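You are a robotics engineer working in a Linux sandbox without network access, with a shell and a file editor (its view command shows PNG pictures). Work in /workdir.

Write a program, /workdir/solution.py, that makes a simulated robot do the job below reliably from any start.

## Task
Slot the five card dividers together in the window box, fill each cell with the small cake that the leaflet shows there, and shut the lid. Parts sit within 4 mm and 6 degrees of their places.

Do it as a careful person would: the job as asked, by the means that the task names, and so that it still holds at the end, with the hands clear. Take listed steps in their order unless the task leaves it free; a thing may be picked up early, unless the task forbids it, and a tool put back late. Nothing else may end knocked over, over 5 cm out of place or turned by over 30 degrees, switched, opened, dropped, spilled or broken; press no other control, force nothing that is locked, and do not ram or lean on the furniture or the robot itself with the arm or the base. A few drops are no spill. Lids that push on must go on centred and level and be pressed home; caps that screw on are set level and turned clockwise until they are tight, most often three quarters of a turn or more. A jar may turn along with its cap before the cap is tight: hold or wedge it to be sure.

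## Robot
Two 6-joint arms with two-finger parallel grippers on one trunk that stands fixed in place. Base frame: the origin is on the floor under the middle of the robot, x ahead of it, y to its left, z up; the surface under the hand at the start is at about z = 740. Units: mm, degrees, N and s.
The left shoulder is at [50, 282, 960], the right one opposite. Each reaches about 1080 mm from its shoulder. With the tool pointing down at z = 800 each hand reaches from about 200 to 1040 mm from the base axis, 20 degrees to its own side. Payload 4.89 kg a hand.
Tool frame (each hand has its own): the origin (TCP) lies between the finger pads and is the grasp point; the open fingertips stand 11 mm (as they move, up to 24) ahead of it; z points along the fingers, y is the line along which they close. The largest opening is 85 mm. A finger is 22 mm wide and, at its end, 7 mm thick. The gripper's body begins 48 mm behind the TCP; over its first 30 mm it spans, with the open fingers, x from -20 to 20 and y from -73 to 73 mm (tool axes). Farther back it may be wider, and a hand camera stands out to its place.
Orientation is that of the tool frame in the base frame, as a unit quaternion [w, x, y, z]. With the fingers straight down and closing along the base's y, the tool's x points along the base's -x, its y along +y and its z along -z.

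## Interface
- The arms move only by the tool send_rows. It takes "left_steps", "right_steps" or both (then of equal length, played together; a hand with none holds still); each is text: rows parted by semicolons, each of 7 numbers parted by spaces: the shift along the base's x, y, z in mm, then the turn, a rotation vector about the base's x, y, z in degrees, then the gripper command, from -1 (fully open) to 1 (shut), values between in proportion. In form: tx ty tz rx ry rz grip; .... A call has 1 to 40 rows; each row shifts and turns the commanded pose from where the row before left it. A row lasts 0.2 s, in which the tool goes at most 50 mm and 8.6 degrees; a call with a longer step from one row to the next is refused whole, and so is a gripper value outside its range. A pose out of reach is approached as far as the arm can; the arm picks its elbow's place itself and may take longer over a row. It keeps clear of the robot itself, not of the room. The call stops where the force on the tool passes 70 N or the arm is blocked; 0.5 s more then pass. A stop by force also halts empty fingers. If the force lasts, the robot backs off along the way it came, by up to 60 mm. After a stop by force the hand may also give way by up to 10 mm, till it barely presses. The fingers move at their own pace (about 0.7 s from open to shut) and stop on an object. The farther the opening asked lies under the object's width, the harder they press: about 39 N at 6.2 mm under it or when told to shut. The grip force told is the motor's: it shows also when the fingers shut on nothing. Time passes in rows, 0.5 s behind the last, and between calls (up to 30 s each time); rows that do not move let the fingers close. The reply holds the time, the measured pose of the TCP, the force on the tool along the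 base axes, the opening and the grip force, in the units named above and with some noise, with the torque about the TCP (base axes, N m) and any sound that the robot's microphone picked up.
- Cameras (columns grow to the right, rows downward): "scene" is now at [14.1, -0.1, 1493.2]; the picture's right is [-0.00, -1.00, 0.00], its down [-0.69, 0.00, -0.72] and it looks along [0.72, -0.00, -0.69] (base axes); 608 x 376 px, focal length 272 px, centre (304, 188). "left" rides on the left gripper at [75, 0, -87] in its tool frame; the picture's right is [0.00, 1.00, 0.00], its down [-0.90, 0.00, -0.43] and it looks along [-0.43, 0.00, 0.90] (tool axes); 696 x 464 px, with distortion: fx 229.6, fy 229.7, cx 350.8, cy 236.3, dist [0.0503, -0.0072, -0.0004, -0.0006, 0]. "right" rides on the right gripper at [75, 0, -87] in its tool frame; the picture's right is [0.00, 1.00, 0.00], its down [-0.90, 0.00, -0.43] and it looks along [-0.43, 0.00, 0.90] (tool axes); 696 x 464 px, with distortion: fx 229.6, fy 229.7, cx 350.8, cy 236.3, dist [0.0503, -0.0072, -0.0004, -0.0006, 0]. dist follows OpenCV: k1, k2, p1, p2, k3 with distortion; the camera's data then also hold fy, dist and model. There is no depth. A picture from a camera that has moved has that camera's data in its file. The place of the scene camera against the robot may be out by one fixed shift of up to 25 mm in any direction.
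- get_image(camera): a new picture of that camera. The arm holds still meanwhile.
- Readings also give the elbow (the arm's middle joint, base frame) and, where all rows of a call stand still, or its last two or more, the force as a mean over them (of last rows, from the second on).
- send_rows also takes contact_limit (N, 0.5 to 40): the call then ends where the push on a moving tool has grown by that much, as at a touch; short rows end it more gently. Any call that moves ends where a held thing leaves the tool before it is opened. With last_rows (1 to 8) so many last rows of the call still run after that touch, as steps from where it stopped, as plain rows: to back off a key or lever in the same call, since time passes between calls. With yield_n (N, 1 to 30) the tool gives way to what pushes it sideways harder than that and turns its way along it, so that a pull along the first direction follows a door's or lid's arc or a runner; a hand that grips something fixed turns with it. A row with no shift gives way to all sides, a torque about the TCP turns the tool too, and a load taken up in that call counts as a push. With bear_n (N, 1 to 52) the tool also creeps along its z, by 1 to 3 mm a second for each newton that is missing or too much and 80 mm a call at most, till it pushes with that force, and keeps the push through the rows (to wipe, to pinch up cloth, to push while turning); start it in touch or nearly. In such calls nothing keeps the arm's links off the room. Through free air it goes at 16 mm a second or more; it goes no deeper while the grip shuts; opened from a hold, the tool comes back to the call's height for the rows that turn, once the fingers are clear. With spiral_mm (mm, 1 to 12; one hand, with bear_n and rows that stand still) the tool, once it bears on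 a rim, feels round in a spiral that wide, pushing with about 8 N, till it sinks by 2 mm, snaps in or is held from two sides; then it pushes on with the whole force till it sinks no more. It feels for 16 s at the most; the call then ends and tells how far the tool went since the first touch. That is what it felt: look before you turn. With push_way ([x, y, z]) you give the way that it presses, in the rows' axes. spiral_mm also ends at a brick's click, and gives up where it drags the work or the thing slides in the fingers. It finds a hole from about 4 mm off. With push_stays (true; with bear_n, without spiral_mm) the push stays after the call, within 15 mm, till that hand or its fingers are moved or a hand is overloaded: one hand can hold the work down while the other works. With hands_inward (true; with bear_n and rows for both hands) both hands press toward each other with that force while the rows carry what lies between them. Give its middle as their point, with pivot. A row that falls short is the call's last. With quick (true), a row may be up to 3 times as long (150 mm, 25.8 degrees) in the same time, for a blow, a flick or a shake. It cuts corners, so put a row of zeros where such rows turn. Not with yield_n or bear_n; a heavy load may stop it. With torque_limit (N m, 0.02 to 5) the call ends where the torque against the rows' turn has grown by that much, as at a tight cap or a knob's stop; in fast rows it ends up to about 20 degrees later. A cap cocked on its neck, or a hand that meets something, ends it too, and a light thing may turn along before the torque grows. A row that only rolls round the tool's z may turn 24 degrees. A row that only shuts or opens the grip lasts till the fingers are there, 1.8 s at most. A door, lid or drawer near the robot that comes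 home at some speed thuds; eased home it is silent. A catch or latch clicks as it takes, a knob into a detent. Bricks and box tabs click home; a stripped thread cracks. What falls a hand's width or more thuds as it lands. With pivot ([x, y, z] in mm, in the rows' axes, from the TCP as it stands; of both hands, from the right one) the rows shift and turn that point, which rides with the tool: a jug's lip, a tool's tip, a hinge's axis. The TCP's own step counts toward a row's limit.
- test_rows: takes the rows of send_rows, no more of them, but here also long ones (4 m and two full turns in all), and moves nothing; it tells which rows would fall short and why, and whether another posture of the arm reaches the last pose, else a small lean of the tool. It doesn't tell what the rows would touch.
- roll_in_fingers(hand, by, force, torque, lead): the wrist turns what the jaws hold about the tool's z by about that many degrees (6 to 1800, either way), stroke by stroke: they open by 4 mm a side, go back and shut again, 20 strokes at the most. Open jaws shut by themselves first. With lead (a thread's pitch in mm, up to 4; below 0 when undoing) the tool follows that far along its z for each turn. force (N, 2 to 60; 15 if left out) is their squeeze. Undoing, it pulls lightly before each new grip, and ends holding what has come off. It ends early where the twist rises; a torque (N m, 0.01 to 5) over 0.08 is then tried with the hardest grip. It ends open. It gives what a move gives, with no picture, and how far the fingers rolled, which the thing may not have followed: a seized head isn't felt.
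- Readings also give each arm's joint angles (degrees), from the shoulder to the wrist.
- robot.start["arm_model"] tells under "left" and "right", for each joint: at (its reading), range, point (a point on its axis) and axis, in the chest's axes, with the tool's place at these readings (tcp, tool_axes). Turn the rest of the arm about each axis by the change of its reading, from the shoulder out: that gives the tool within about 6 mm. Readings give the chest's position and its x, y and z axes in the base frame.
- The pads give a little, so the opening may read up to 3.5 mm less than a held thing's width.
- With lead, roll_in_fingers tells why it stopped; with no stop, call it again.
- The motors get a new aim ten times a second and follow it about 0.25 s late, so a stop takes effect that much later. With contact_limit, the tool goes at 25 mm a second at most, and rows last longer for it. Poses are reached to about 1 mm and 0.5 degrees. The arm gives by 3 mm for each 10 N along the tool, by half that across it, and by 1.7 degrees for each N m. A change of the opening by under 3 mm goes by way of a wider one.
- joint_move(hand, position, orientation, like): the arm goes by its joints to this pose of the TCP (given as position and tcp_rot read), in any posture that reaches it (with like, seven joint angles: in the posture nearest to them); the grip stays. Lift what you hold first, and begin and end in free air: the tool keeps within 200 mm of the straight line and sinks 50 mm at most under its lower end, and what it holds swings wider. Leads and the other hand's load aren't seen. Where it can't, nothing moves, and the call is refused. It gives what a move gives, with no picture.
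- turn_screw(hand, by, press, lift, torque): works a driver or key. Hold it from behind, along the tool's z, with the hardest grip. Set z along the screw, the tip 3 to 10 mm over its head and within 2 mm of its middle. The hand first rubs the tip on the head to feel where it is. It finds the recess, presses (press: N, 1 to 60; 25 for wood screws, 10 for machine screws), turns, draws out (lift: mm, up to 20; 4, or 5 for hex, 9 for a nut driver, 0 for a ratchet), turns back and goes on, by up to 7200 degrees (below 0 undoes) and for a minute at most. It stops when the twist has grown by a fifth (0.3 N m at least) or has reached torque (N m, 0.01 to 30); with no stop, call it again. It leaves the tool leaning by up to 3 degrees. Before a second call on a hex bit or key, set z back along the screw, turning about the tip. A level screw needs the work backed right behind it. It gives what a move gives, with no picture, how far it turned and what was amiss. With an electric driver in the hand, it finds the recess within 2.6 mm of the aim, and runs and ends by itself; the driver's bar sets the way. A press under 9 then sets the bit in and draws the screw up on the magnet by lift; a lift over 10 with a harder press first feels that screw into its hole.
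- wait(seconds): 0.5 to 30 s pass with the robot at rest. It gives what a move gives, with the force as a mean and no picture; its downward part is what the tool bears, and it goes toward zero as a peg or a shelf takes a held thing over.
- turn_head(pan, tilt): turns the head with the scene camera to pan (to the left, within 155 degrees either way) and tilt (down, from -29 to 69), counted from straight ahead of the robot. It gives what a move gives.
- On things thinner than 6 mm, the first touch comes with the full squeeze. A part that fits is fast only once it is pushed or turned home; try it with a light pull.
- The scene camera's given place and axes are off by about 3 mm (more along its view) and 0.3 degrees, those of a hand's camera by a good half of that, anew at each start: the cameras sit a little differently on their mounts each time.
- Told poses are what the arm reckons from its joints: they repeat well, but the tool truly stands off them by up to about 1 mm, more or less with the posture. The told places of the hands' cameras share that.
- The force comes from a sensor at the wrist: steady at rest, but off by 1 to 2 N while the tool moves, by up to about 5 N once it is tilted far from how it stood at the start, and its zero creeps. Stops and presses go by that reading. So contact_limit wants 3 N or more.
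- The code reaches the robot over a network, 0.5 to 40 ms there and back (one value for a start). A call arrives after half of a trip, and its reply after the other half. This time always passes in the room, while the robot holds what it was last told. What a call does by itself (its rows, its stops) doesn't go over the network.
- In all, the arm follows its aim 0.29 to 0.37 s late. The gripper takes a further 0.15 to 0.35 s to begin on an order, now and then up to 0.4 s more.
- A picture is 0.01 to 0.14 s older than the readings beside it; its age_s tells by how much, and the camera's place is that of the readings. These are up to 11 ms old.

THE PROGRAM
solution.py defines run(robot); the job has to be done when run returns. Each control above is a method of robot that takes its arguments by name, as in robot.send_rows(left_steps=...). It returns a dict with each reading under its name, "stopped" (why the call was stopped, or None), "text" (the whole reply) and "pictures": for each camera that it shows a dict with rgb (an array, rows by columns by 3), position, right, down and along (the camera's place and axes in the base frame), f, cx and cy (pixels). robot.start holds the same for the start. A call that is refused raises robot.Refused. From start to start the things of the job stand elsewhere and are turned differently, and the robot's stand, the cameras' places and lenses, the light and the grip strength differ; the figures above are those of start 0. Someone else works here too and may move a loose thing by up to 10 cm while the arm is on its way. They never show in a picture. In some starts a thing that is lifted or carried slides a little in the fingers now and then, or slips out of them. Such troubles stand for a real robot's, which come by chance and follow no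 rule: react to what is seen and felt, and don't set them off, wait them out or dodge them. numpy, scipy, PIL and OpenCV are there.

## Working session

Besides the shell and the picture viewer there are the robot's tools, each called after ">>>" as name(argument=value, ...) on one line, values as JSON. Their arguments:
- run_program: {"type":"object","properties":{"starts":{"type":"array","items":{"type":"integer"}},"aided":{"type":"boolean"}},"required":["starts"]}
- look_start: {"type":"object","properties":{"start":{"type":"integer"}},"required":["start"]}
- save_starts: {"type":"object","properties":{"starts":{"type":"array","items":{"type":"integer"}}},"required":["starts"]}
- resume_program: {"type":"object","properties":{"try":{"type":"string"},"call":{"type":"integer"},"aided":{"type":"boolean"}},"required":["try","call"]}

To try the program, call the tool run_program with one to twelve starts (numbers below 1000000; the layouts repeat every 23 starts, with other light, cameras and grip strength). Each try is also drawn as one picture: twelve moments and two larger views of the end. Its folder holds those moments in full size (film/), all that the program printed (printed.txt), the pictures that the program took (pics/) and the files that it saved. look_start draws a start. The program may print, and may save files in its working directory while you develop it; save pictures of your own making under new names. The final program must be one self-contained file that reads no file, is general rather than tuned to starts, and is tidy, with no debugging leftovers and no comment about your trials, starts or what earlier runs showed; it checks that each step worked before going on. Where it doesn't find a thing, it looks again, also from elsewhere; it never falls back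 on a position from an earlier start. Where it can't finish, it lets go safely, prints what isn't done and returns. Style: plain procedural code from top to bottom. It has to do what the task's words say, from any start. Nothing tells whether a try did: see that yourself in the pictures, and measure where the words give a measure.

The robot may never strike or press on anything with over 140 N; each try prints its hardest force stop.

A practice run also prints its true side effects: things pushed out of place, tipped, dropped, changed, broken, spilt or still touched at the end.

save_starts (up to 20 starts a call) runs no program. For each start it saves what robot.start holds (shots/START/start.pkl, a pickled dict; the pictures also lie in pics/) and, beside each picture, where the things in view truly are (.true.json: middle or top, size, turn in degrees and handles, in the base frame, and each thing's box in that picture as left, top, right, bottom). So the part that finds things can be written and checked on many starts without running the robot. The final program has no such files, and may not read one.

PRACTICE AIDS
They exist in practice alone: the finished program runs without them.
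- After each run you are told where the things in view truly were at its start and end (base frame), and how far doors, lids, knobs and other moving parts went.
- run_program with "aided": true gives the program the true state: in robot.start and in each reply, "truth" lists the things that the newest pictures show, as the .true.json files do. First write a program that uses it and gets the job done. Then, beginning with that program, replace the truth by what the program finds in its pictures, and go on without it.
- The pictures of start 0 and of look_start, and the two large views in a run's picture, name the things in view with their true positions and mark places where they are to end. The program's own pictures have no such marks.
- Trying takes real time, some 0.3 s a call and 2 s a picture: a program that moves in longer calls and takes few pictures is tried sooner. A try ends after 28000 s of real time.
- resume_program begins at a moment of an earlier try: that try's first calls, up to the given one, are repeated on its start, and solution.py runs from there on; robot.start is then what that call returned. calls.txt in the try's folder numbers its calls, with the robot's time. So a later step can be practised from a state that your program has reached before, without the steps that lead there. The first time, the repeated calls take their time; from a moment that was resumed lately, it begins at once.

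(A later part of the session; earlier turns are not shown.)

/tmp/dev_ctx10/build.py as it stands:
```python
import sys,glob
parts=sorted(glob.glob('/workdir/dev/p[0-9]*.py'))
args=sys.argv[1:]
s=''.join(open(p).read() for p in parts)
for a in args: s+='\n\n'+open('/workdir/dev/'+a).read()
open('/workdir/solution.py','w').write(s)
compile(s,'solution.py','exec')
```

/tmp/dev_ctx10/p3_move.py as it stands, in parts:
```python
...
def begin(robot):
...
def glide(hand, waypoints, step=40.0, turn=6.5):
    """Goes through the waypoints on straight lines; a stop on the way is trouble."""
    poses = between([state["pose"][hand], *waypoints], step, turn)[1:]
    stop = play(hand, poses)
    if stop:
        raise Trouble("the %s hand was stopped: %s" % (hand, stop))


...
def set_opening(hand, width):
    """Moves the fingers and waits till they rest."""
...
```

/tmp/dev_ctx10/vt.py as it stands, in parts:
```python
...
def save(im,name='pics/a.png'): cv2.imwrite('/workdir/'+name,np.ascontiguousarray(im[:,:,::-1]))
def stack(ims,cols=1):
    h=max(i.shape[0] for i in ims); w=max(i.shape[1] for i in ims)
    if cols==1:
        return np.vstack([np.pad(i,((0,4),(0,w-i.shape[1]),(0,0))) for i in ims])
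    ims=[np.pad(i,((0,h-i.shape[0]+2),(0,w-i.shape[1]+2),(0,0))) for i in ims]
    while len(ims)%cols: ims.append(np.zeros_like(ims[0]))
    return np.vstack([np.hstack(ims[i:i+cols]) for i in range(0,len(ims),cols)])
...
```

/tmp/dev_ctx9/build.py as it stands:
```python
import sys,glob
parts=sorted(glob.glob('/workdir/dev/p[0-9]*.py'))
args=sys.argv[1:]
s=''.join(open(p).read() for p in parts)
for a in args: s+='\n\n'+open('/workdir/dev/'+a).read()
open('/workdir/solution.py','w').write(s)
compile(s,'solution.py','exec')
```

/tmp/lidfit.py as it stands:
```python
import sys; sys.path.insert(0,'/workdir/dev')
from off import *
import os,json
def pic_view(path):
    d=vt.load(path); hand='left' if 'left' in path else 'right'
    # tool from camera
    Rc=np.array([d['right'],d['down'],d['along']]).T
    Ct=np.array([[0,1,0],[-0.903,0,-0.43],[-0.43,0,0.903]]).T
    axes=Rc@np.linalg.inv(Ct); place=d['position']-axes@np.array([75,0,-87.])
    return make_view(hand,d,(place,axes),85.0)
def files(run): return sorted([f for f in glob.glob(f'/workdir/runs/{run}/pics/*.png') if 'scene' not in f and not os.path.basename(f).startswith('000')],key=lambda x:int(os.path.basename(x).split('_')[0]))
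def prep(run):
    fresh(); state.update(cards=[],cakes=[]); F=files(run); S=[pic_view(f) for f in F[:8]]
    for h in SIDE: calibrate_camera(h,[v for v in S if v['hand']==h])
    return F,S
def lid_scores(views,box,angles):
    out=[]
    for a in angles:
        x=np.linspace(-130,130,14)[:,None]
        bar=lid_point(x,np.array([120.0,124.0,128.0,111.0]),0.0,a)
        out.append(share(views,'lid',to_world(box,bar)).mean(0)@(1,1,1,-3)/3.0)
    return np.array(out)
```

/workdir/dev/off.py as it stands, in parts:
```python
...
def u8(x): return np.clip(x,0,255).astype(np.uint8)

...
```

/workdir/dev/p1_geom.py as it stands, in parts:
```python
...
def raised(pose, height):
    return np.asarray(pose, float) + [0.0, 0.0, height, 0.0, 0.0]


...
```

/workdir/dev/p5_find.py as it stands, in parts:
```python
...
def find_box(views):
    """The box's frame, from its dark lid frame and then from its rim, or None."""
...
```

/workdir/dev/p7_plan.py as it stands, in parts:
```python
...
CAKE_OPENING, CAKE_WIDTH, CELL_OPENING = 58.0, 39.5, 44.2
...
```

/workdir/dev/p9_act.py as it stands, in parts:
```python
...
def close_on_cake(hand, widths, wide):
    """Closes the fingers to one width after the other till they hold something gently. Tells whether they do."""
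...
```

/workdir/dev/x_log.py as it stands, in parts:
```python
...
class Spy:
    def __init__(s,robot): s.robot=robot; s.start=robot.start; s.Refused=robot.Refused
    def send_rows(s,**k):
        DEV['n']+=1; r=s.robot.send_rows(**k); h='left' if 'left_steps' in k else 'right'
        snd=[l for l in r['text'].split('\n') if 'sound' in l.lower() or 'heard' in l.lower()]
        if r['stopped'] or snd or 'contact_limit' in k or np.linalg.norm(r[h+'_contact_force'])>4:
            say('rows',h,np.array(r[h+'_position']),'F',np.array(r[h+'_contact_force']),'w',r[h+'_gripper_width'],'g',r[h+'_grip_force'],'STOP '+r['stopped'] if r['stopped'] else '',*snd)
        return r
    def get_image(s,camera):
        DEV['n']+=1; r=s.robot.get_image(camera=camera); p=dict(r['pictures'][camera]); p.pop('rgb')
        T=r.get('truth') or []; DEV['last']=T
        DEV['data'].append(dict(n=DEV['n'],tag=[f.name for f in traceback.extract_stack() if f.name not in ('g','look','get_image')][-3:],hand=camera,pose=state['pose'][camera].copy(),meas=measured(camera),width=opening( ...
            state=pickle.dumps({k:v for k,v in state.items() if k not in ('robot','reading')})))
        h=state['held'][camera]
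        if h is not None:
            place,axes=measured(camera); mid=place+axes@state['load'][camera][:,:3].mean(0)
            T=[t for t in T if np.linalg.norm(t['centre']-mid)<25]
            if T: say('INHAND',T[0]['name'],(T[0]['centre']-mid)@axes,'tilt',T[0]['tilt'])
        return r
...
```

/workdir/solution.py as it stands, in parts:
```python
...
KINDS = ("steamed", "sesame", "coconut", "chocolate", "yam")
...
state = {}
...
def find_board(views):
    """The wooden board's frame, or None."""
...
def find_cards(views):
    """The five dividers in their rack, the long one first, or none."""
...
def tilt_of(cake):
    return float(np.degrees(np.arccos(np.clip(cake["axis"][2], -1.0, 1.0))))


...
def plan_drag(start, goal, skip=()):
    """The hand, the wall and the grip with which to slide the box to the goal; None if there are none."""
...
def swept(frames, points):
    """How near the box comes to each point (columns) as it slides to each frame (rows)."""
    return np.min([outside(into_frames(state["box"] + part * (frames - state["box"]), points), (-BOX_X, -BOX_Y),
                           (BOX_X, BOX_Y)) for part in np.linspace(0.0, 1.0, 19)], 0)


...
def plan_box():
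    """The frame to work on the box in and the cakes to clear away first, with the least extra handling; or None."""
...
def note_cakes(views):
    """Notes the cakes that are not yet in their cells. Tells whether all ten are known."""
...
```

```bash
cd /workdir; python3 - <<'E'
exec(open('/tmp/lidfit.py').read())
F,S=prep('047_start199')
A=np.arange(100,181,2.)
b=np.array([715,41,-87.])
for f in F:
    n=int(os.path.basename(f).split('_')[0])
    if n<711:
        v=pic_view(f); s=lid_scores([v],b,A)
        if s.max()>0.2: print(n,v['hand'][0],A[s.argmax()],'%.2f'%s.max(),v['tool'][0].round(),end=' | ')
E
sed -n '180,270p' runs/047_start199/calls.txt | tr '\n' ';' | sed 's/send_rows/r/g; s/get_image/IMG/g'; ls runs/047_start199/film
```

```text
73 r 156.0 0.38 [799.  28. 856.] | 78 r 158.0 0.50 [824. -15. 986.] | 82 r 158.0 0.64 [718.  29. 974.] | 224 l 160.0 0.35 [696. 409. 885.] | 253 l 160.0 0.29 [680. 432. 879.] | 292 l 160.0 0.32 [877. 300. 896.] | 303 l 158.0 0.33 [869. 301. 895.] | 333 l 162.0 0.33 [877. 300. 895.] | 342 l 162.0 0.33 [877. 300. 894.] | 371 l 162.0 0.63 [883. 297. 891.] | 374 l 158.0 0.22 [883. 260. 891.] | 409 l 160.0 0.46 [812. 322. 895.] | 412 l 158.0 0.48 [849. 359. 895.] | 415 l 180.0 0.21 [892. 349. 889.] | 418 l 158.0 0.44 [813. 324. 894.] | 421 l 160.0 0.48 [848. 361. 895.] | 443 l 168.0 0.31 [848. 302. 887.] | 446 l 160.0 0.44 [768. 278. 891.] | 450 l 160.0 0.61 [805. 315. 891.] | 623 l 162.0 0.27 [906. 276. 863.] | 180 282.9 s r;181 284.1 s r;182 285.7 s r;183 286.6 s r;184 286.6 s IMG;185 290.5 s r;186 294.1 s r;187 294.9 s r;188 294.9 s IMG;189 297.0 s r;190 297.8 s r;191 297.8 s IMG;192 301.4 s r;193 302.3 s r;194 302.3 s IMG;195 309.9 s r;196 310.9 s r;197 311.7 s r;198 311.7 s IMG;199 313.2 s r;200 314.0 s r;201 314.0 s IMG;202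 315.3 s r;203 316.5 s r;204 317.3 s r;205 318.1 s r;206 319.0 s r;207 320.2 s r;208 321.8 s r;209 323.0 s r;210 324.9 s r;211 326.3 s r;212 328.1 s r;213 331.7 s r;214 332.6 s r;215 332.6 s IMG;216 334.6 s r;217 335.4 s r;218 335.4 s IMG;219 339.1 s r;220 339.9 s r;221 339.9 s IMG;222 349.1 s r;223 350.1 s r;224 350.9 s r;225 351.0 s IMG;226 358.2 s r;227 359.0 s r;228 359.0 s IMG;229 361.7 s r;230 362.5 s r;231 362.5 s IMG;232 372.1 s r;233 373.1 s r;234 373.9 s r;235 373.9 s IMG;236 375.4 s r;237 376.2 s r;238 376.2 s IMG;239 377.4 s r;240 378.9 s r;241 379.7 s r;242 380.9 s r;243 383.7 s r;244 384.9 s r;245 386.7 s r;246 387.9 s r;247 389.7 s r;248 398.5 s r;249 400.7 s r;250 401.5 s r;251 401.5 s IMG;252 405.4 s r;253 406.2 s r;254 406.2 s IMG;255 411.9 s r;256 412.7 s r;257 412.7 s IMG;258 421.0 s r;259 422.0 s r;260 422.8 s r;261 422.8 s IMG;262 427.6 s r;263 428.4 s r;264 428.4 s IMG;265 434.0 s r;266 434.9 s r;267 434.9 s IMG;268 437.2 s r;269 438.0 s r;270 438.0 s IMG;00_0s.png
01_54s.png
02_108s.png
03_218s.png
04_349s.png
05_554s.png
06_766s.png
07_945s.png
08_1168s.png
09_1612s.png
10_1988s.png
11_2395s.png
```

```bash
cd /workdir; sed -n '1,75p' runs/047_start199/calls.txt | tr '\n' ';' | sed 's/send_rows/r/g; s/get_image/IMG/g'; echo; python3 - <<'E'
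exec(open('/tmp/lidfit.py').read())
F,S=prep('047_start199')
ims=[]
for f in F:
    n=int(os.path.basename(f).split('_')[0])
    if 26<n<75: v=pic_view(f); print(n,v['hand'],v['tool'][0].round(), v['tool'][1][:,2].round(2)); ims.append(cv2.resize(u8(v['rgb']),None,fx=.66,fy=.66))
save(stack(ims,3))
E
```

```text
1 2.3 s r;2 3.7 s r;3 4.5 s r;4 4.5 s IMG;5 6.2 s r;6 7.0 s r;7 7.0 s IMG;8 9.2 s r;9 10.1 s r;10 10.1 s IMG;11 11.7 s r;12 12.5 s r;13 12.5 s IMG;14 16.1 s r;15 19.1 s r;16 19.9 s r;17 19.9 s IMG;18 21.7 s r;19 22.6 s r;20 22.6 s IMG;21 24.8 s r;22 25.6 s r;23 25.6 s IMG;24 27.2 s r;25 28.1 s r;26 28.1 s IMG;27 36.3 s r;28 37.1 s r;29 37.1 s IMG;30 43.6 s r;31 47.9 s r;32 48.7 s r;33 48.7 s IMG;34 50.2 s r;35 52.0 s r;36 53.4 s r;37 54.2 s r;38 62.9 s r;39 67.5 s r;40 68.7 s r;41 70.1 s r;42 71.0 s r;43 71.0 s IMG;44 75.3 s r;45 79.2 s r;46 80.0 s r;47 80.0 s IMG;48 81.2 s r;49 82.0 s r;50 83.1 s r;51 84.3 s r;52 86.1 s r;53 87.3 s r;54 88.2 s r;55 89.6 s r;56 90.8 s r;57 97.0 s r;58 97.9 s r;59 97.9 s IMG;60 99.1 s r;61 101.4 s r;62 102.2 s r;63 102.2 s IMG;64 107.8 s r;65 108.7 s r;66 108.7 s IMG;67 113.2 s r;68 114.1 s r;69 114.1 s IMG;70 114.9 s r;71 117.6 s r;72 120.0 s r;73 120.8 s r;74 120.8 s IMG;75 121.9 s r;
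27 right [ 878. -122. 1012.] [ 0.18  0.   -0.98]
30 right [ 739. -120. 1011.] [ 0.17 -0.01 -0.98]
34 right [1015.  -71.  938.] [ 0.64  0.   -0.76]
40 left [846.  84. 854.] [-0.    0.01 -1.  ]
53 left [740.  22. 854.] [ 0. -0. -1.]
58 right [ 786. -162.  852.] [ 0.  0. -1.]
73 right [799.  28. 856.] [ 0. -0. -1.]
```

View /workdir/pics/a.png

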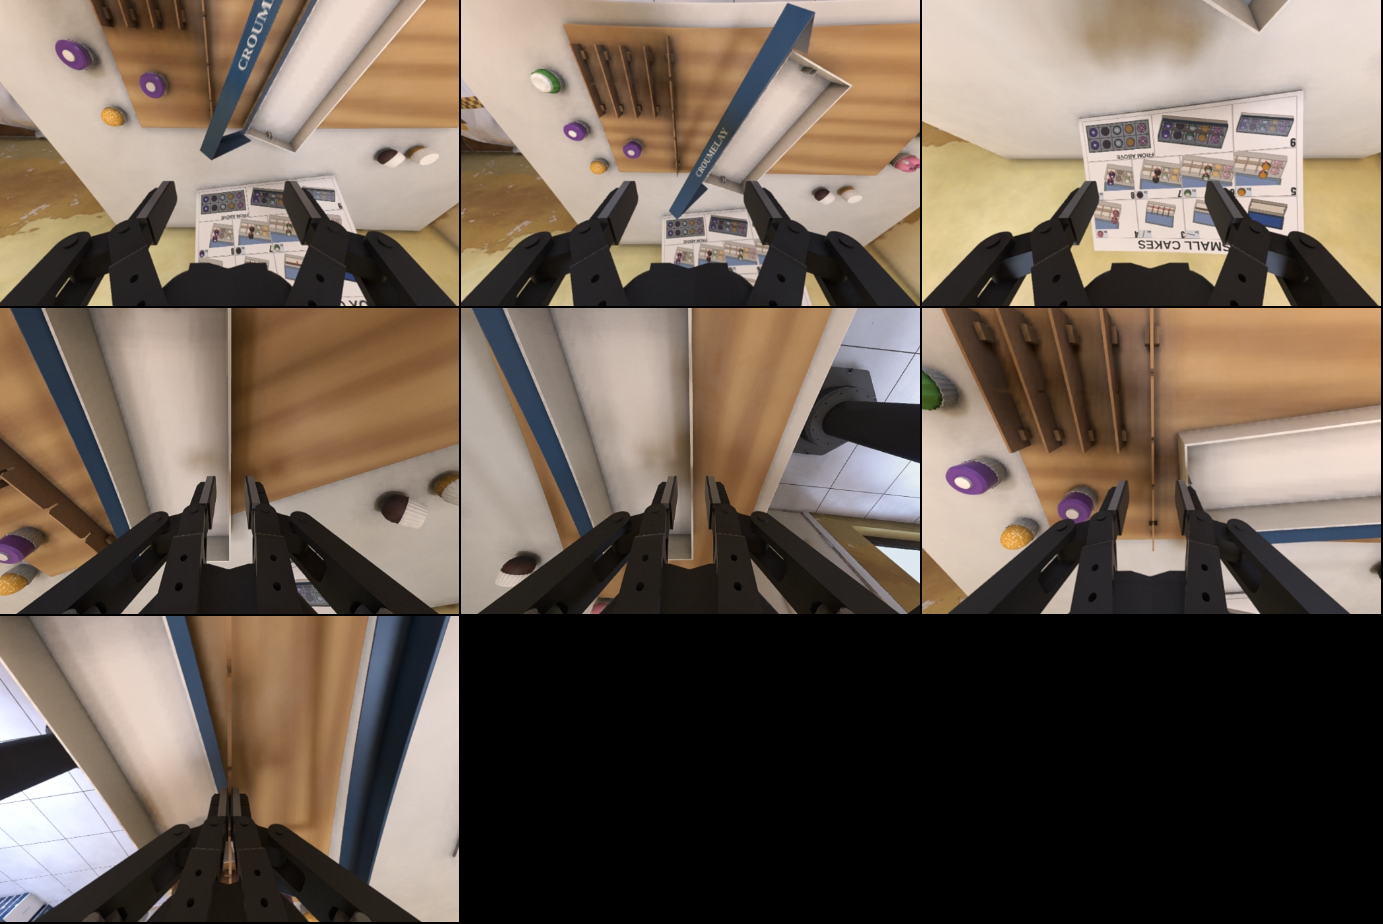

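```bash
cd /workdir; sed -n '1,135p' runs/047_start192/calls.txt | tr '\n' ';' | sed 's/send_rows/r/g; s/get_image/IMG/g'; echo; python3 - <<'E'
exec(open('/tmp/lidfit.py').read())
F,S=prep('047_start192')
print(find_box(S))
ims=[]
for f in F:
    n=int(os.path.basename(f).split('_')[0])
    if n<150: v=pic_view(f); print(n,v['hand'],v['tool'][0].round(), v['tool'][1][:,2].round(2),end=' | ')
E
```

```text
1 2.7 s r;2 4.5 s r;3 5.3 s r;4 5.3 s IMG;5 7.0 s r;6 7.8 s r;7 7.9 s IMG;8 10.1 s r;9 11.0 s r;10 11.0 s IMG;11 12.6 s r;12 13.5 s r;13 13.5 s IMG;14 17.1 s r;15 20.1 s r;16 20.9 s r;17 20.9 s IMG;18 22.6 s r;19 23.4 s r;20 23.4 s IMG;21 25.7 s r;22 26.5 s r;23 26.5 s IMG;24 28.2 s r;25 29.0 s r;26 29.0 s IMG;27 37.7 s r;28 38.6 s r;29 38.6 s IMG;30 46.1 s r;31 49.9 s r;32 50.7 s r;33 50.7 s IMG;34 54.5 s r;35 55.3 s r;36 55.3 s IMG;37 59.8 s r;38 60.8 s r;39 61.6 s r;40 61.7 s IMG;41 65.8 s r;42 66.7 s r;43 66.7 s IMG;44 68.2 s r;45 69.0 s r;46 69.0 s IMG;47 70.3 s r;48 71.5 s r;49 72.4 s r;50 73.2 s r;51 74.0 s r;52 74.8 s r;53 76.1 s r;54 80.6 s r;55 81.9 s r;56 83.7 s r;57 84.9 s r;58 86.6 s r;59 90.7 s r;60 91.5 s r;61 91.5 s IMG;62 94.0 s r;63 94.8 s r;64 94.8 s IMG;65 98.5 s r;66 99.3 s r;67 99.3 s IMG;68 104.9 s r;69 105.7 s r;70 105.7 s IMG;71 107.0 s r;72 109.0 s r;73 109.9 s r;74 113.5 s r;75 114.3 s r;76 114.4 s IMG;77 116.0 s r;78 116.9 s r;79 116.9 s IMG;80 119.1 s r;81 120.0 s r;82 120.0 s IMG;83 121.6 s r;84 122.5 s r;85 122.5 s IMG;86 126.1 s r;87 129.3 s r;88 130.1 s r;89 130.1 s IMG;90 131.8 s r;91 132.6 s r;92 132.6 s IMG;93 134.9 s r;94 135.7 s r;95 135.7 s IMG;96 137.4 s r;97 138.2 s r;98 138.2 s IMG;99 148.2 s r;100 149.2 s r;101 153.9 s r;102 154.7 s r;103 154.7 s IMG;104 156.2 s r;105 158.1 s r;106 159.5 s r;107 160.3 s r;108 168.9 s r;109 173.6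 s r;110 174.8 s r;111 176.2 s r;112 177.1 s r;113 177.1 s IMG;114 183.0 s r;115 186.8 s r;116 187.7 s r;117 187.7 s IMG;118 188.9 s r;119 189.8 s r;120 190.8 s r;121 192.0 s r;122 193.9 s r;123 195.1 s r;124 195.9 s r;125 197.3 s r;126 198.6 s r;127 204.1 s r;128 204.9 s r;129 204.9 s IMG;130 205.8 s r;131 208.4 s r;132 210.9 s r;133 211.7 s r;134 211.7 s IMG;135 212.8 s r;
[888.7   67.67  89.05]
5 left [ 740.  380. 1010.] [ 0.17  0.   -0.98] | 8 left [ 889.  380. 1010.] [ 0.18  0.   -0.98] | 12 left [ 880.  120. 1010.] [ 0.17 -0.01 -0.98] | 15 left [ 740.  120. 1009.] [ 0.17  0.   -0.98] | 20 right [ 740. -379. 1012.] [ 0.17 -0.   -0.98] | 24 right [ 889. -379. 1011.] [ 0.17 -0.   -0.98] | 27 right [ 880. -119. 1012.] [ 0.18  0.   -0.98] | 31 right [ 739. -119. 1011.] [ 0.17 -0.   -0.99] | 35 right [1015.  -72.  938.] [ 0.65  0.   -0.76] | 40 left [709.  30. 897.] [-0. -0. -1.] | 44 left [673.  62. 893.] [ 0.21 -0.37 -0.9 ] | 49 left [674.  -1. 892.] [ 0.21  0.36 -0.91] | 53 left [674.  30. 859.] [ 0.2   0.   -0.98] | 56 left [681.  30. 821.] [ 0.19  0.   -0.98] | 74 left [761. 322. 887.] [-0.23 -0.13 -0.96] | 78 left [680. 298. 893.] [ 0.42 -0.   -0.91] | 82 left [717. 334. 892.] [-0.   -0.42 -0.91] | 86 left [952. 133. 851.] [-0.   -0.5  -0.87] | 93 left [ 739.  379. 1010.] [ 0.17  0.   -0.98] | 96 left [ 889.  380. 1010.] [ 0.17 -0.01 -0.98] | 100 left [ 880.  120. 1010.] [ 0.17  0.   -0.98] | 103 left [ 740.  121. 1010.] [ 0.17  0.   -0.98] | 108 right [ 739. -379. 1011.] [ 0.17 -0.   -0.99] | 111 right [ 889. -379. 1011.] [ 0.18 -0.   -0.98] | 114 right [ 880. -119. 1011.] [ 0.18  0.   -0.98] | 118 right [ 739. -119. 1012.] [ 0.17 -0.   -0.98] | 124 left [901. 152. 855.] [ 0.  0. -1.] | 136 left [726.  11. 854.] [ 0. -0. -1.] | 141 right [ 787. -160.  852.] [ 0.  0.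 -1.] | 
```

```bash
cd /workdir; python3 - <<'E'
exec(open('/tmp/lidfit.py').read())
F,S=prep('047_start192')
ims=[]
for f in F:
    n=int(os.path.basename(f).split('_')[0])
    if n in (15,31,40,74,86,96,103,124,136): v=pic_view(f); ims.append(cv2.resize(u8(v['rgb']),None,fx=.66,fy=.66))
save(stack(ims,3))
E
```

```text
(no output)
```

View /workdir/pics/a.png

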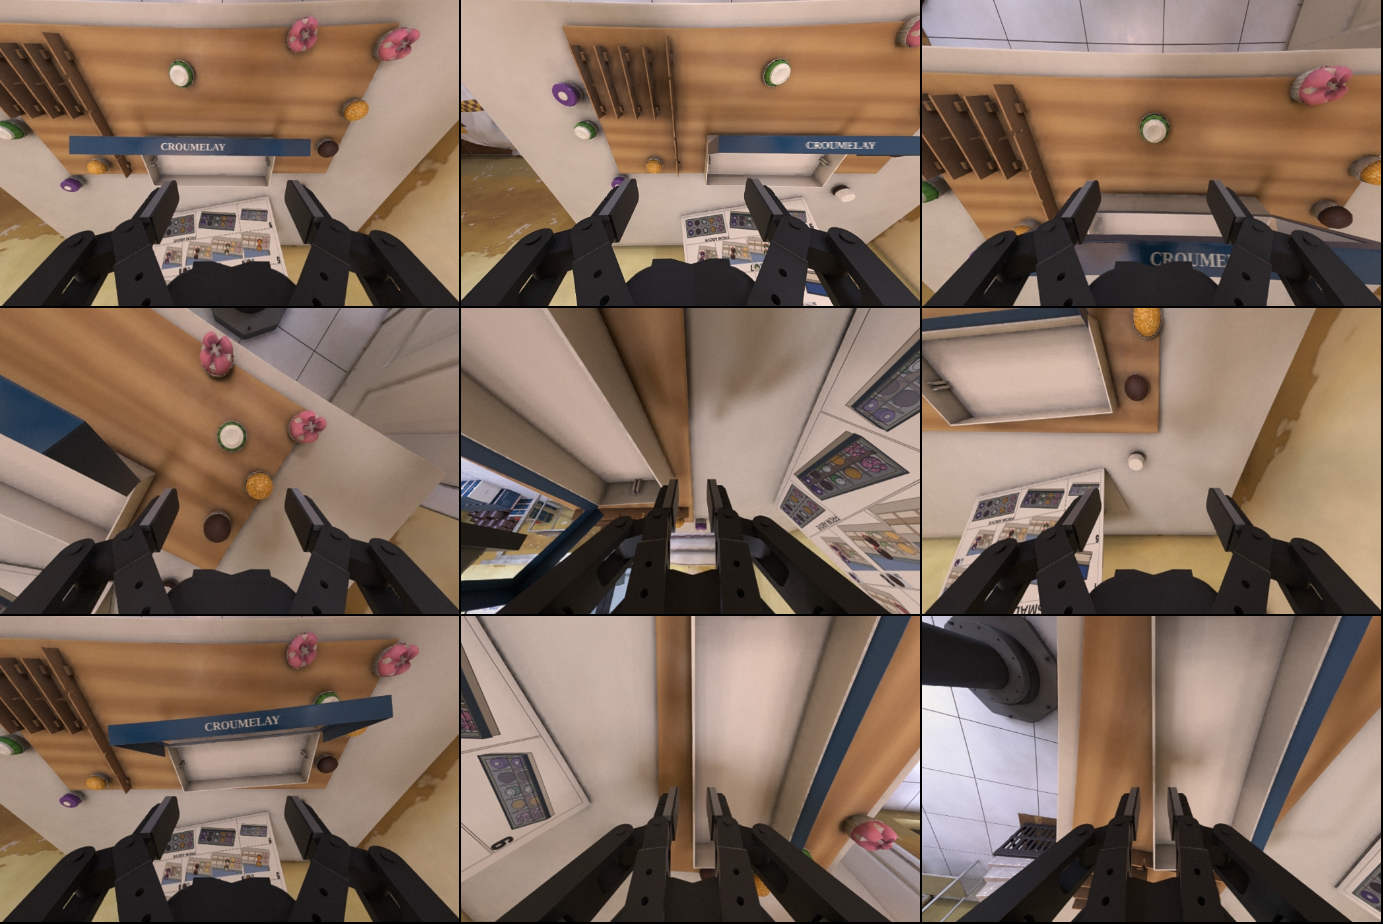

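```bash
cd /workdir; cp -r dev /tmp/dev_ctx11; cp solution.py /tmp/solution_047.py; python3 dev/build.py x_log.py; python3 - <<'E'
exec(open('/tmp/lidfit.py').read())
F,S=prep('047_start192')
S2=[pic_view(f) for f in F if 92<int(os.path.basename(f).split('_')[0])<120]
state['board']=find_board(S); state['box']=find_box(S2); state['cards']=find_cards(S); print(state['board'],state['box'])
print(note_cakes(S2))
for c in state['cakes']: print(c['kind'],c['middle'],round(tilt_of(c)),c.get('quality'))
state['kinds']=[k for k in KINDS for _ in (0,1)]
g,b=plan_box(); print(g,[c['kind'] for c in b])
P=np.array([c['middle'][:2] for c in state['cakes']])
print(swept(g[None],P)); print(plan_drag(state['box'],g))
E
```

```text
[786.5  29.   -0. ] [838.01 145.41  95.6 ]
True
chocolate [848.79 347.06 771.  ] 0 0.87941736
sesame [ 903.26 -220.29  771.  ] 0 0.8550409
sesame [759.71 368.84 771.  ] 0 0.8666956
yam [ 728.44 -362.38  759.  ] 0 0.80985475
yam [ 972.65 -331.17  759.  ] 0 0.8284595
steamed [655.39 379.74 771.  ] 0 0.76524574
steamed [639.59 230.9  771.  ] 0 0.75760067
coconut [ 806.44 -362.33  759.  ] 0 0.73650295
coconut [717.11 297.17 771.  ] 0 0.6378566
None [1019.1   333.95  759.  ] 180 0.47516716
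[786.5  29.  -74.4] []
[[ 47.14 119.01  76.8  230.56 245.2  137.13  67.91 230.88  43.25 112.56]]
('left', (0.0, -62.25, 0.0), array([0., 0., 0.]))
```

>>> run_program(starts=[192], aided=true)

```text
start 192: the program ran to its end; ended at 855 s after 560 calls; force stops 0; side effects: none; picture: runs/048_start192/film.png
truly, at the start (base frame, mm): window box middle [889.0, 68.0, 775.0], turned 89.0 degrees; long divider middle [788.0, -160.0, 766.0], turned 0.0 degrees; short divider middle [713.0, -198.0, 766.0], turned 0.0 degrees; short divider middle [713.0, -236.0, 766.0], turned 0.0 degrees; short divider middle [713.0, -274.0, 766.0], turned 0.0 degrees; short divider middle [713.0, -312.0, 766.0], turned 0.0 degrees; steamed cake middle [656.0, 381.0, 771.0], turned -1.0 degrees; steamed cake middle [640.0, 232.0, 771.0], turned -166.0 degrees; sesame ball middle [903.0, -220.0, 771.0], turned -143.0 degrees; sesame ball middle [760.0, 370.0, 771.0], turned -116.0 degrees; coconut cake middle [692.0, 31.0, 771.0], turned 123.0 degrees; coconut cake middle [808.0, -362.0, 759.0], turned 22.0 degrees; chocolate cake middle [1019.0, 334.0, 759.0], turned -171.0 degrees; chocolate cake middle [850.0, 348.0, 771.0], turned 79.0 degrees; yam cake middle [730.0, -362.0, 759.0], turned 155.0 degrees; yam cake middle [974.0, -331.0, 759.0], turned -78.0 degrees
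truly, at the end (base frame, mm): window box middle [765.0, 41.0, 775.0], turned -81.0 degrees; long divider middle [765.0, 42.0, 769.0], turned -81.0 degrees; short divider middle [751.0, 130.0, 769.0], turned 9.0 degrees; short divider middle [761.0, 71.0, 769.0], turned 9.0 degrees; short divider middle [770.0, 12.0, 769.0], turned 9.0 degrees; short divider middle [778.0, -47.0, 769.0], turned 9.0 degrees; steamed cake middle [777.0, 165.0, 774.0], turned -6.0 degrees; steamed cake middle [716.0, 155.0, 774.0], turned -172.0 degrees; sesame ball middle [726.0, 96.0, 774.0], turned -152.0 degrees; sesame ball middle [786.0, 105.0, 774.0], turned -123.0 degrees; coconut cake middle [795.0, 45.0, 774.0], turned 117.0 degrees; coconut cake middle [734.0, 36.0, 774.0], turned 16.0 degrees; chocolate cake middle [743.0, -23.0, 774.0], turned 170.0 degrees; chocolate cake middle [804.0, -13.0, 774.0], turned 73.0 degrees; yam cake middle [751.0, -81.0, 774.0], turned 150.0 degrees; yam cake middle [814.0, -74.0, 774.0], turned -84.0 degrees
truly, parts that move: window box lid turns from 0 (shut) to 125 (open) degrees: 125.7 at the start, 125.7 to 128.2 on the way, 128.2 at the end; door turns from 0 (shut) to 100 (open) degrees: 0 at the start, 0 to 0 on the way, 0 at the end; door lever turns from 0 (shut) to 40 (open) degrees: -0 at the start, -0 to -0 on the way, -0 at the end
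```

```bash
cd /workdir; python3 - <<'E'
exec(open('/tmp/lidfit.py').read())
F,S=prep('047_start192')
for f in F:
    n=int(os.path.basename(f).split('_')[0])
    if 130<n<520: v=pic_view(f); print(n,v['hand'][0],v['tool'][0].round().astype(int),end=' | ')
ims=[cv2.imread(f)[:,:,::-1] for f in sorted(glob.glob('runs/047_start192/film/*.png'))]
print(ims[0].shape)
save(stack([cv2.resize(i[110:250,170:450],None,fx=2.4,fy=2.4,interpolation=cv2.INTER_CUBIC) for i in ims[3:9]],2))
E
```

```text
136 l [726  11 854] | 141 r [ 787 -160  852] | 155 r [786  28 856] | 160 r [785  28 831] | 167 r [785  28 850] | 170 r [ 693 -198  852] | 184 r [739 121 856] | 189 r [740 108 829] | 196 r [741 108 850] | 199 r [ 693 -236  852] | 212 r [759  60 856] | 218 r [757  50 829] | 224 r [758  49 850] | 227 r [ 692 -274  852] | 240 r [775   1 856] | 246 r [773  -8 829] | 252 r [774  -9 850] | 256 r [ 693 -312  852] | 268 r [789 -57 856] | 274 r [788 -68 828] | 280 r [788 -68 850] | 285 l [994 377 876] | 288 l [981 334 880] | 291 l [1001  367  880] | 294 l [979 374 824] | 298 l [997 355 794] | 317 r [700 -75 892] | 320 r [614 -75 896] | 323 r [651 -38 897] | 327 r [698 -75 890] | 330 r [613 -75 895] | 333 r [649 -38 895] | 338 l [687 -28 836] | 341 l [669 -50 806] | 365 r [723 -98 889] | 368 r [636 -98 894] | 371 r [672 -60 893] | 375 l [651 372 864] | 378 l [653 375 824] | 388 l [778 145 857] | 395 l [777 144 858] | 398 l [649 227 863] | 401 l [643 228 824] | 421 l [722 129 857] | 428 l [721 130 857] | 432 r [ 893 -220  866] | 436 r [ 898 -220  826] | 445 r [792  91 859] | 452 r [794  90 859] | 457 l [749 369 864] | 460 l [755 370 825] | 468 l [734  73 858] | 475 l [733  73 858] | 479 r [ 797 -363  853] | 482 r [ 802 -362  813] | 498 r [ 804 -362  809] | 509 l [ 740  380 1010] | 512 l [ 890  380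 1010] | 515 l [ 880  120 1010] | 519 l [ 740  120 1010] | (400, 640, 3)
```

View /workdir/pics/a.png

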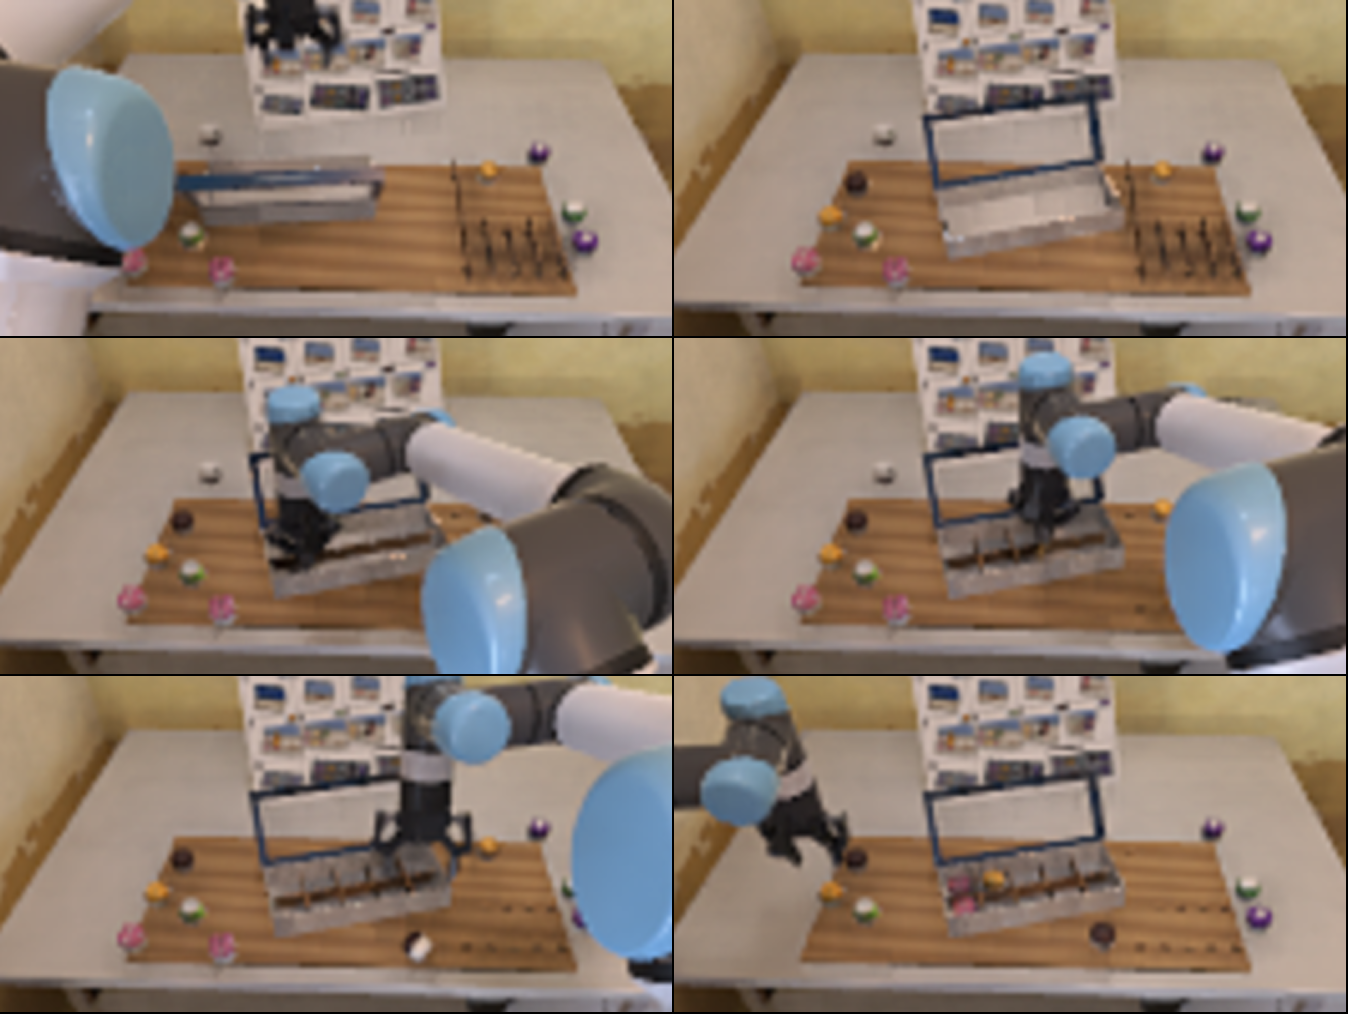

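```bash
cd /workdir; python3 - <<'E'
L=[l.split() for l in open('runs/047_start192/calls.txt')]
prev=0; img=0
for l in L:
    t=float(l[1]); n=int(l[0])
    if 335<n<480: print('%s:%s%.1f'%(l[0],'IMG' if 'get' in l[3] else '',t-prev),end=' ')
    prev=t
E
echo; grep -n "lift_cake\|rows.*STOP" runs/048_start192/log.txt | cut -c1-170 | head -40
```

```text
336:IMG0.0 337:1.3 338:1.2 339:0.8 340:0.9 341:0.8 342:1.2 343:4.4 344:0.8 345:IMG0.1 346:1.5 347:2.6 348:1.1 349:1.2 350:1.2 351:0.8 352:IMG0.1 353:3.7 354:0.8 355:IMG0.1 356:1.5 357:0.8 358:IMG0.0 359:1.3 360:2.1 361:0.8 362:0.8 363:0.9 364:0.8 365:0.8 366:1.3 367:1.8 368:0.7 369:0.8 370:0.9 371:0.8 372:0.8 373:0.8 374:1.3 375:2.8 376:0.9 377:IMG0.0 378:1.5 379:2.6 380:1.3 381:1.2 382:1.2 383:0.9 384:IMG0.0 385:5.5 386:4.3 387:0.8 388:IMG0.0 389:1.5 390:0.9 391:IMG0.0 392:1.3 393:1.2 394:0.8 395:0.9 396:0.8 397:1.2 398:6.0 399:0.9 400:IMG0.0 401:1.7 402:2.6 403:1.6 404:1.3 405:1.2 406:0.8 407:IMG0.0 408:4.8 409:3.5 410:0.8 411:IMG0.0 412:1.5 413:0.9 414:IMG0.0 415:1.3 416:1.2 417:0.8 418:0.9 419:1.2 420:4.0 421:0.8 422:IMG0.0 423:1.5 424:2.7 425:1.0 426:1.2 427:1.3 428:0.8 429:IMG0.0 430:4.0 431:3.6 432:0.9 433:IMG0.0 434:1.5 435:0.8 436:IMG0.0 437:1.3 438:1.2 439:0.9 440:0.8 441:0.8 442:1.3 443:0.8 444:0.8 445:0.9 446:0.8 447:0.8 448:0.8 449:0.9 450:0.8 451:IMG0.0 452:1.7 453:1.5 454:1.2 455:1.1 456:1.2 457:1.8 458:0.9 459:3.8 460:3.0 461:0.8 462:IMG0.1 463:1.6 464:0.9 465:IMG0.0 466:2.3 467:0.8 468:IMG0.0 469:1.7 470:0.8 471:IMG0.0 472:3.5 473:3.0 474:0.8 475:IMG0.1 476:1.6 477:0.9 478:IMG0.0 479:2.4 
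23:  52    70    = lift_cake None w 39.6 g 0.4
40: 102   159    rows right [771.   44.6 794. ] F [0.1 1.5 0.4] w 2.3 g 34.1 STOP stopped in row 26 (right hand): the force on the tool changed by as much as was asked; t
54: 128   195    rows right [737.  129.3 794.2] F [-0.3  0.4  0.1] w 2.3 g 34.9 STOP stopped in row 25 (right hand): the force on the tool changed by as much as was asked
68: 154   233    rows right [744.7  68.1 794.1] F [-0.2  0.8  1. ] w 2.3 g 34.7 STOP stopped in row 25 (right hand): the force on the tool changed by as much as was asked
82: 180   273    rows right [753.5   8.4 794. ] F [-0.7  0.5  0.7] w 2.3 g 34.8 STOP stopped in row 25 (right hand): the force on the tool changed by as much as was asked
96: 206   315    rows right [760.  -50.3 794.1] F [-0.9  0.6  0.8] w 2.3 g 34.9 STOP stopped in row 25 (right hand): the force on the tool changed by as much as was asked
111: 233   355     = lift_cake None w 39.6 g 1.3
121: 271   427     = lift_cake None w 39.6 g 1.0
128: 300   473    = lift_cake None w 40.0 g 1.3
139: 318   503     rows left [640.9 230.4 794.4] F [0.3 0.1 0.1] w 40.7 g 3.2 STOP stopped in row 1 (left hand): the held thing left the tool; the commanded pose is now t
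140: 323   510    = lift_cake None w 40.0 g 0.7
151: 341   542     rows left [758.9 369.8 793.9] F [-0.4 -0.4  0.7] w 41.2 g 4.2 STOP stopped in row 1 (left hand): the held thing left the tool; the commanded pose is no
152: 345   547    = lift_cake None w 38.4 g 0.9
163: 367   585    = lift_cake None w 38.9 g 1.5
174: 390   623    = lift_cake None w 39.6 g 0.9
185: 413   663    = lift_cake None w 40.0 g 0.7
196: 436   702    = lift_cake None w 40.0 g 1.7
207: 454   739     rows left [649.2 -98.5 793.6] F [-0.1  0.   0. ] w 39.6 g 0.5 STOP stopped in row 1 (left hand): the held thing left the tool; the commanded pose is no
208: 459   746    = lift_cake None w 39.6 g 0.7
219: 478   779     rows right [ 970.4 -328.7  783.1] F [0.3 0.2 0.6] w 53.1 g 0.0 STOP stopped in row 1 (right hand): the held thing left the tool; the commanded pose is 
220: 484   785    = lift_cake None w 39.6 g 1.3
231: 507   822    = lift_cake None w 40.0 g 0.7
```

```bash
cd /workdir; cat dev/build.py; cat > dev/x_t10.py <<'E'
def run(robot):
    begin(robot); hand='left'; state['width'][hand]=58.0
    real=robot.send_rows
    class R:
        Refused=robot.Refused
        def send_rows(s,**k):
            r=real(**k); print('%.1f cmd %.1f w %.1f g %.1f'%(r['time_s'],state['width'][hand],r[hand+'_gripper_width'],r[hand+'_grip_force']),r[hand+'_contact_force'],r['stopped']); return r
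    state['robot']=R()
    print(close_on_cake(hand, CAKE_WIDTH - np.arange(3.0), CAKE_OPENING))
    set_opening(hand,58.0)
    glide(hand,[raised(state['pose'][hand],60)])
E
python3 dev/build.py x_t10.py; grep -h "lift_cake None" runs/0[34]*/log.txt | awk '{print $(NF-2)}' | sort | uniq -c
```

```text
import sys,glob
parts=sorted(glob.glob('/workdir/dev/p[0-9]*.py'))
args=sys.argv[1:]
s=''.join(open(p).read() for p in parts)
for a in args: s+='\n\n'+open('/workdir/dev/'+a).read()
open('/workdir/solution.py','w').write(s)
compile(s,'solution.py','exec')
      1 34.7
      1 35.2
      1 36.5
      1 36.7
      1 37.1
      1 37.2
      1 37.8
      1 38.0
      2 38.1
      2 38.3
     11 38.4
      2 38.5
      1 38.6
      9 38.7
     16 38.8
     14 38.9
     14 39.1
     11 39.2
     11 39.3
      1 39.4
     37 39.5
     81 39.6
     39 39.7
      8 39.8
     15 39.9
    159 40.0
      9 40.1
      7 40.2
     18 40.3
      3 40.4
     16 40.5
      3 40.6
      1 40.8
```

>>> resume_program(try="047_start192", call=359, aided=true)

```text
start 192: the program ran to its end; ended at 571 s after 22 calls; force stops 0; side effects: kue bolu1 broken; picture: runs/049_start192/film.png
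truly, at the start (base frame, mm): window box middle [889.0, 68.0, 775.0], turned 89.0 degrees; long divider middle [788.0, -160.0, 766.0], turned 0.0 degrees; short divider middle [713.0, -198.0, 766.0], turned 0.0 degrees; short divider middle [713.0, -236.0, 766.0], turned 0.0 degrees; short divider middle [713.0, -274.0, 766.0], turned 0.0 degrees; short divider middle [713.0, -312.0, 766.0], turned 0.0 degrees; steamed cake middle [656.0, 381.0, 771.0], turned -1.0 degrees; steamed cake middle [640.0, 232.0, 771.0], turned -166.0 degrees; sesame ball middle [903.0, -220.0, 771.0], turned -143.0 degrees; sesame ball middle [760.0, 370.0, 771.0], turned -116.0 degrees; coconut cake middle [692.0, 31.0, 771.0], turned 123.0 degrees; coconut cake middle [808.0, -362.0, 759.0], turned 22.0 degrees; chocolate cake middle [1019.0, 334.0, 759.0], turned -171.0 degrees; chocolate cake middle [850.0, 348.0, 771.0], turned 79.0 degrees; yam cake middle [730.0, -362.0, 759.0], turned 155.0 degrees; yam cake middle [974.0, -331.0, 759.0], turned -78.0 degrees
truly, at the end (base frame, mm): window box middle [783.0, 24.0, 775.0], turned -74.0 degrees; long divider middle [783.0, 23.0, 769.0], turned -74.0 degrees; short divider middle [758.0, 110.0, 769.0], turned 16.0 degrees; short divider middle [775.0, 52.0, 769.0], turned 16.0 degrees; short divider middle [791.0, -5.0, 769.0], turned 16.0 degrees; short divider middle [807.0, -63.0, 769.0], turned 16.0 degrees; steamed cake middle [780.0, 147.0, 774.0], turned 2.0 degrees; steamed cake middle [640.0, 231.0, 771.0], turned -166.0 degrees; sesame ball middle [903.0, -221.0, 771.0], turned -143.0 degrees; sesame ball middle [760.0, 369.0, 771.0], turned -116.0 degrees; coconut cake middle [718.0, 298.0, 771.0], turned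 123.0 degrees; coconut cake middle [808.0, -362.0, 759.0], turned 22.0 degrees; chocolate cake middle [676.0, -97.0, 771.0], turned 176.0 degrees; chocolate cake middle [850.0, 347.0, 771.0], turned 79.0 degrees; yam cake middle [730.0, -362.0, 759.0], turned 155.0 degrees; yam cake middle [974.0, -331.0, 759.0], turned -78.0 degrees
551.2 cmd 39.5 w 39.6 g 0.0 [0.7, -0.1, -0.3] stopped in row 1 (left hand): the held thing left the tool; the commanded pose is now the measured one
552.0 cmd 39.5 w 40.0 g 0.7 [0.7, -0.1, -0.7] None
552.9 cmd 39.5 w 40.0 g 0.4 [0.5, 0.1, -0.9] None
553.7 cmd 39.5 w 40.0 g 0.3 [0.6, 0.0, -0.7] None
554.5 cmd 39.5 w 40.0 g 0.8 [0.6, 0.0, -0.6] None
555.4 cmd 39.5 w 40.0 g 0.5 [0.6, -0.1, -0.4] None
556.6 cmd 58.0 w 58.0 g 0.0 [0.7, -0.1, -0.7] None
558.4 cmd 38.5 w 47.1 g 2.2 [0.8, 0.0, -0.6] None
559.1 cmd 38.5 w 38.4 g 0.8 [0.9, -0.2, -0.7] stopped in row 1 (left hand): the held thing left the tool; the commanded pose is now the measured one
560.0 cmd 38.5 w 38.4 g 0.4 [0.8, -0.3, -0.7] None
560.8 cmd 38.5 w 38.4 g 0.8 [0.8, -0.3, -0.8] None
561.6 cmd 38.5 w 38.4 g 0.6 [0.7, -0.4, -0.7] None
562.4 cmd 38.5 w 38.4 g 0.3 [0.8, -0.3, -0.7] None
563.3 cmd 38.5 w 38.4 g 0.4 [0.6, -0.4, -0.6] None
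564.5 cmd 58.0 w 58.4 g 0.0 [0.9, -0.2, -0.2] None
565.7 cmd 37.5 w 37.5 g 0.8 [0.5, -0.1, -0.4] None
566.6 cmd 37.5 w 37.5 g 0.5 [0.6, -0.3, -0.1] None
567.4 cmd 37.5 w 37.5 g 1.0 [0.6, -0.2, -0.2] None
568.2 cmd 37.5 w 37.5 g 1.0 [0.8, -0.3, -0.3] None
569.1 cmd 37.5 w 37.5 g 0.7 [0.5, 0.1, -0.5] None
True
570.3 cmd 58.0 w 58.4 g 0.1 [0.7, -0.4, -0.5] None
571.3 cmd 58.0 w 58.4 g 0.1 [0.4, 0.0, -0.9] None
```

```bash
cd /workdir; sed -i 's/CAKE_WIDTH - np.arange(3.0)/[39.5]/' dev/x_t10.py; python3 dev/build.py x_t10.py
```

```text
(no output)
```

>>> resume_program(try="047_start192", call=359)

```text
start 192: the program ran to its end; ended at 558 s after 8 calls; force stops 0; side effects: none; picture: runs/050_start192/film.png
truly, at the start (base frame, mm): window box middle [889.0, 68.0, 775.0], turned 89.0 degrees; long divider middle [788.0, -160.0, 766.0], turned 0.0 degrees; short divider middle [713.0, -198.0, 766.0], turned 0.0 degrees; short divider middle [713.0, -236.0, 766.0], turned 0.0 degrees; short divider middle [713.0, -274.0, 766.0], turned 0.0 degrees; short divider middle [713.0, -312.0, 766.0], turned 0.0 degrees; steamed cake middle [656.0, 381.0, 771.0], turned -1.0 degrees; steamed cake middle [640.0, 232.0, 771.0], turned -166.0 degrees; sesame ball middle [903.0, -220.0, 771.0], turned -143.0 degrees; sesame ball middle [760.0, 370.0, 771.0], turned -116.0 degrees; coconut cake middle [692.0, 31.0, 771.0], turned 123.0 degrees; coconut cake middle [808.0, -362.0, 759.0], turned 22.0 degrees; chocolate cake middle [1019.0, 334.0, 759.0], turned -171.0 degrees; chocolate cake middle [850.0, 348.0, 771.0], turned 79.0 degrees; yam cake middle [730.0, -362.0, 759.0], turned 155.0 degrees; yam cake middle [974.0, -331.0, 759.0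], turned -78.0 degrees
truly, at the end (base frame, mm): window box middle [783.0, 24.0, 775.0], turned -74.0 degrees; long divider middle [783.0, 23.0, 769.0], turned -74.0 degrees; short divider middle [758.0, 110.0, 769.0], turned 16.0 degrees; short divider middle [775.0, 52.0, 769.0], turned 16.0 degrees; short divider middle [791.0, -5.0, 769.0], turned 16.0 degrees; short divider middle [807.0, -63.0, 769.0], turned 16.0 degrees; steamed cake middle [780.0, 147.0, 774.0], turned 2.0 degrees; steamed cake middle [640.0, 231.0, 771.0], turned -166.0 degrees; sesame ball middle [903.0, -221.0, 771.0], turned -143.0 degrees; sesame ball middle [760.0, 369.0, 771.0], turned -116.0 degrees; coconut cake middle [718.0, 298.0, 771.0], turned 123.0 degrees; coconut cake middle [808.0, -362.0, 759.0], turned 22.0 degrees; chocolate cake middle [676.0, -97.0, 771.0], turned 176.0 degrees; chocolate cake middle [850.0, 347.0, 771.0], turned 79.0 degrees; yam cake middle [730.0, -362.0, 759.0], turned 155.0 degrees; yam cake middle [974.0, -331.0, 759.0], turned -78.0 degrees
551.1 cmd 39.5 w 39.6 g 0.0 [0.4, -0.2, -0.9] stopped in row 1 (left hand): the held thing left the tool; the commanded pose is now the measured one
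551.9 cmd 39.5 w 40.0 g 0.6 [0.5, 0.0, -0.7] None
552.7 cmd 39.5 w 40.0 g 0.3 [0.3, 0.1, -0.7] None
553.6 cmd 39.5 w 40.0 g 0.3 [0.3, 0.0, -0.7] None
554.4 cmd 39.5 w 40.0 g 0.9 [0.5, 0.0, -1.0] None
555.2 cmd 39.5 w 40.0 g 0.5 [0.3, 0.1, -0.7] None
True
556.5 cmd 58.0 w 58.0 g 0.0 [0.5, -0.2, -0.5] None
557.5 cmd 58.0 w 58.0 g 0.0 [0.5, 0.0, -0.8] None
```

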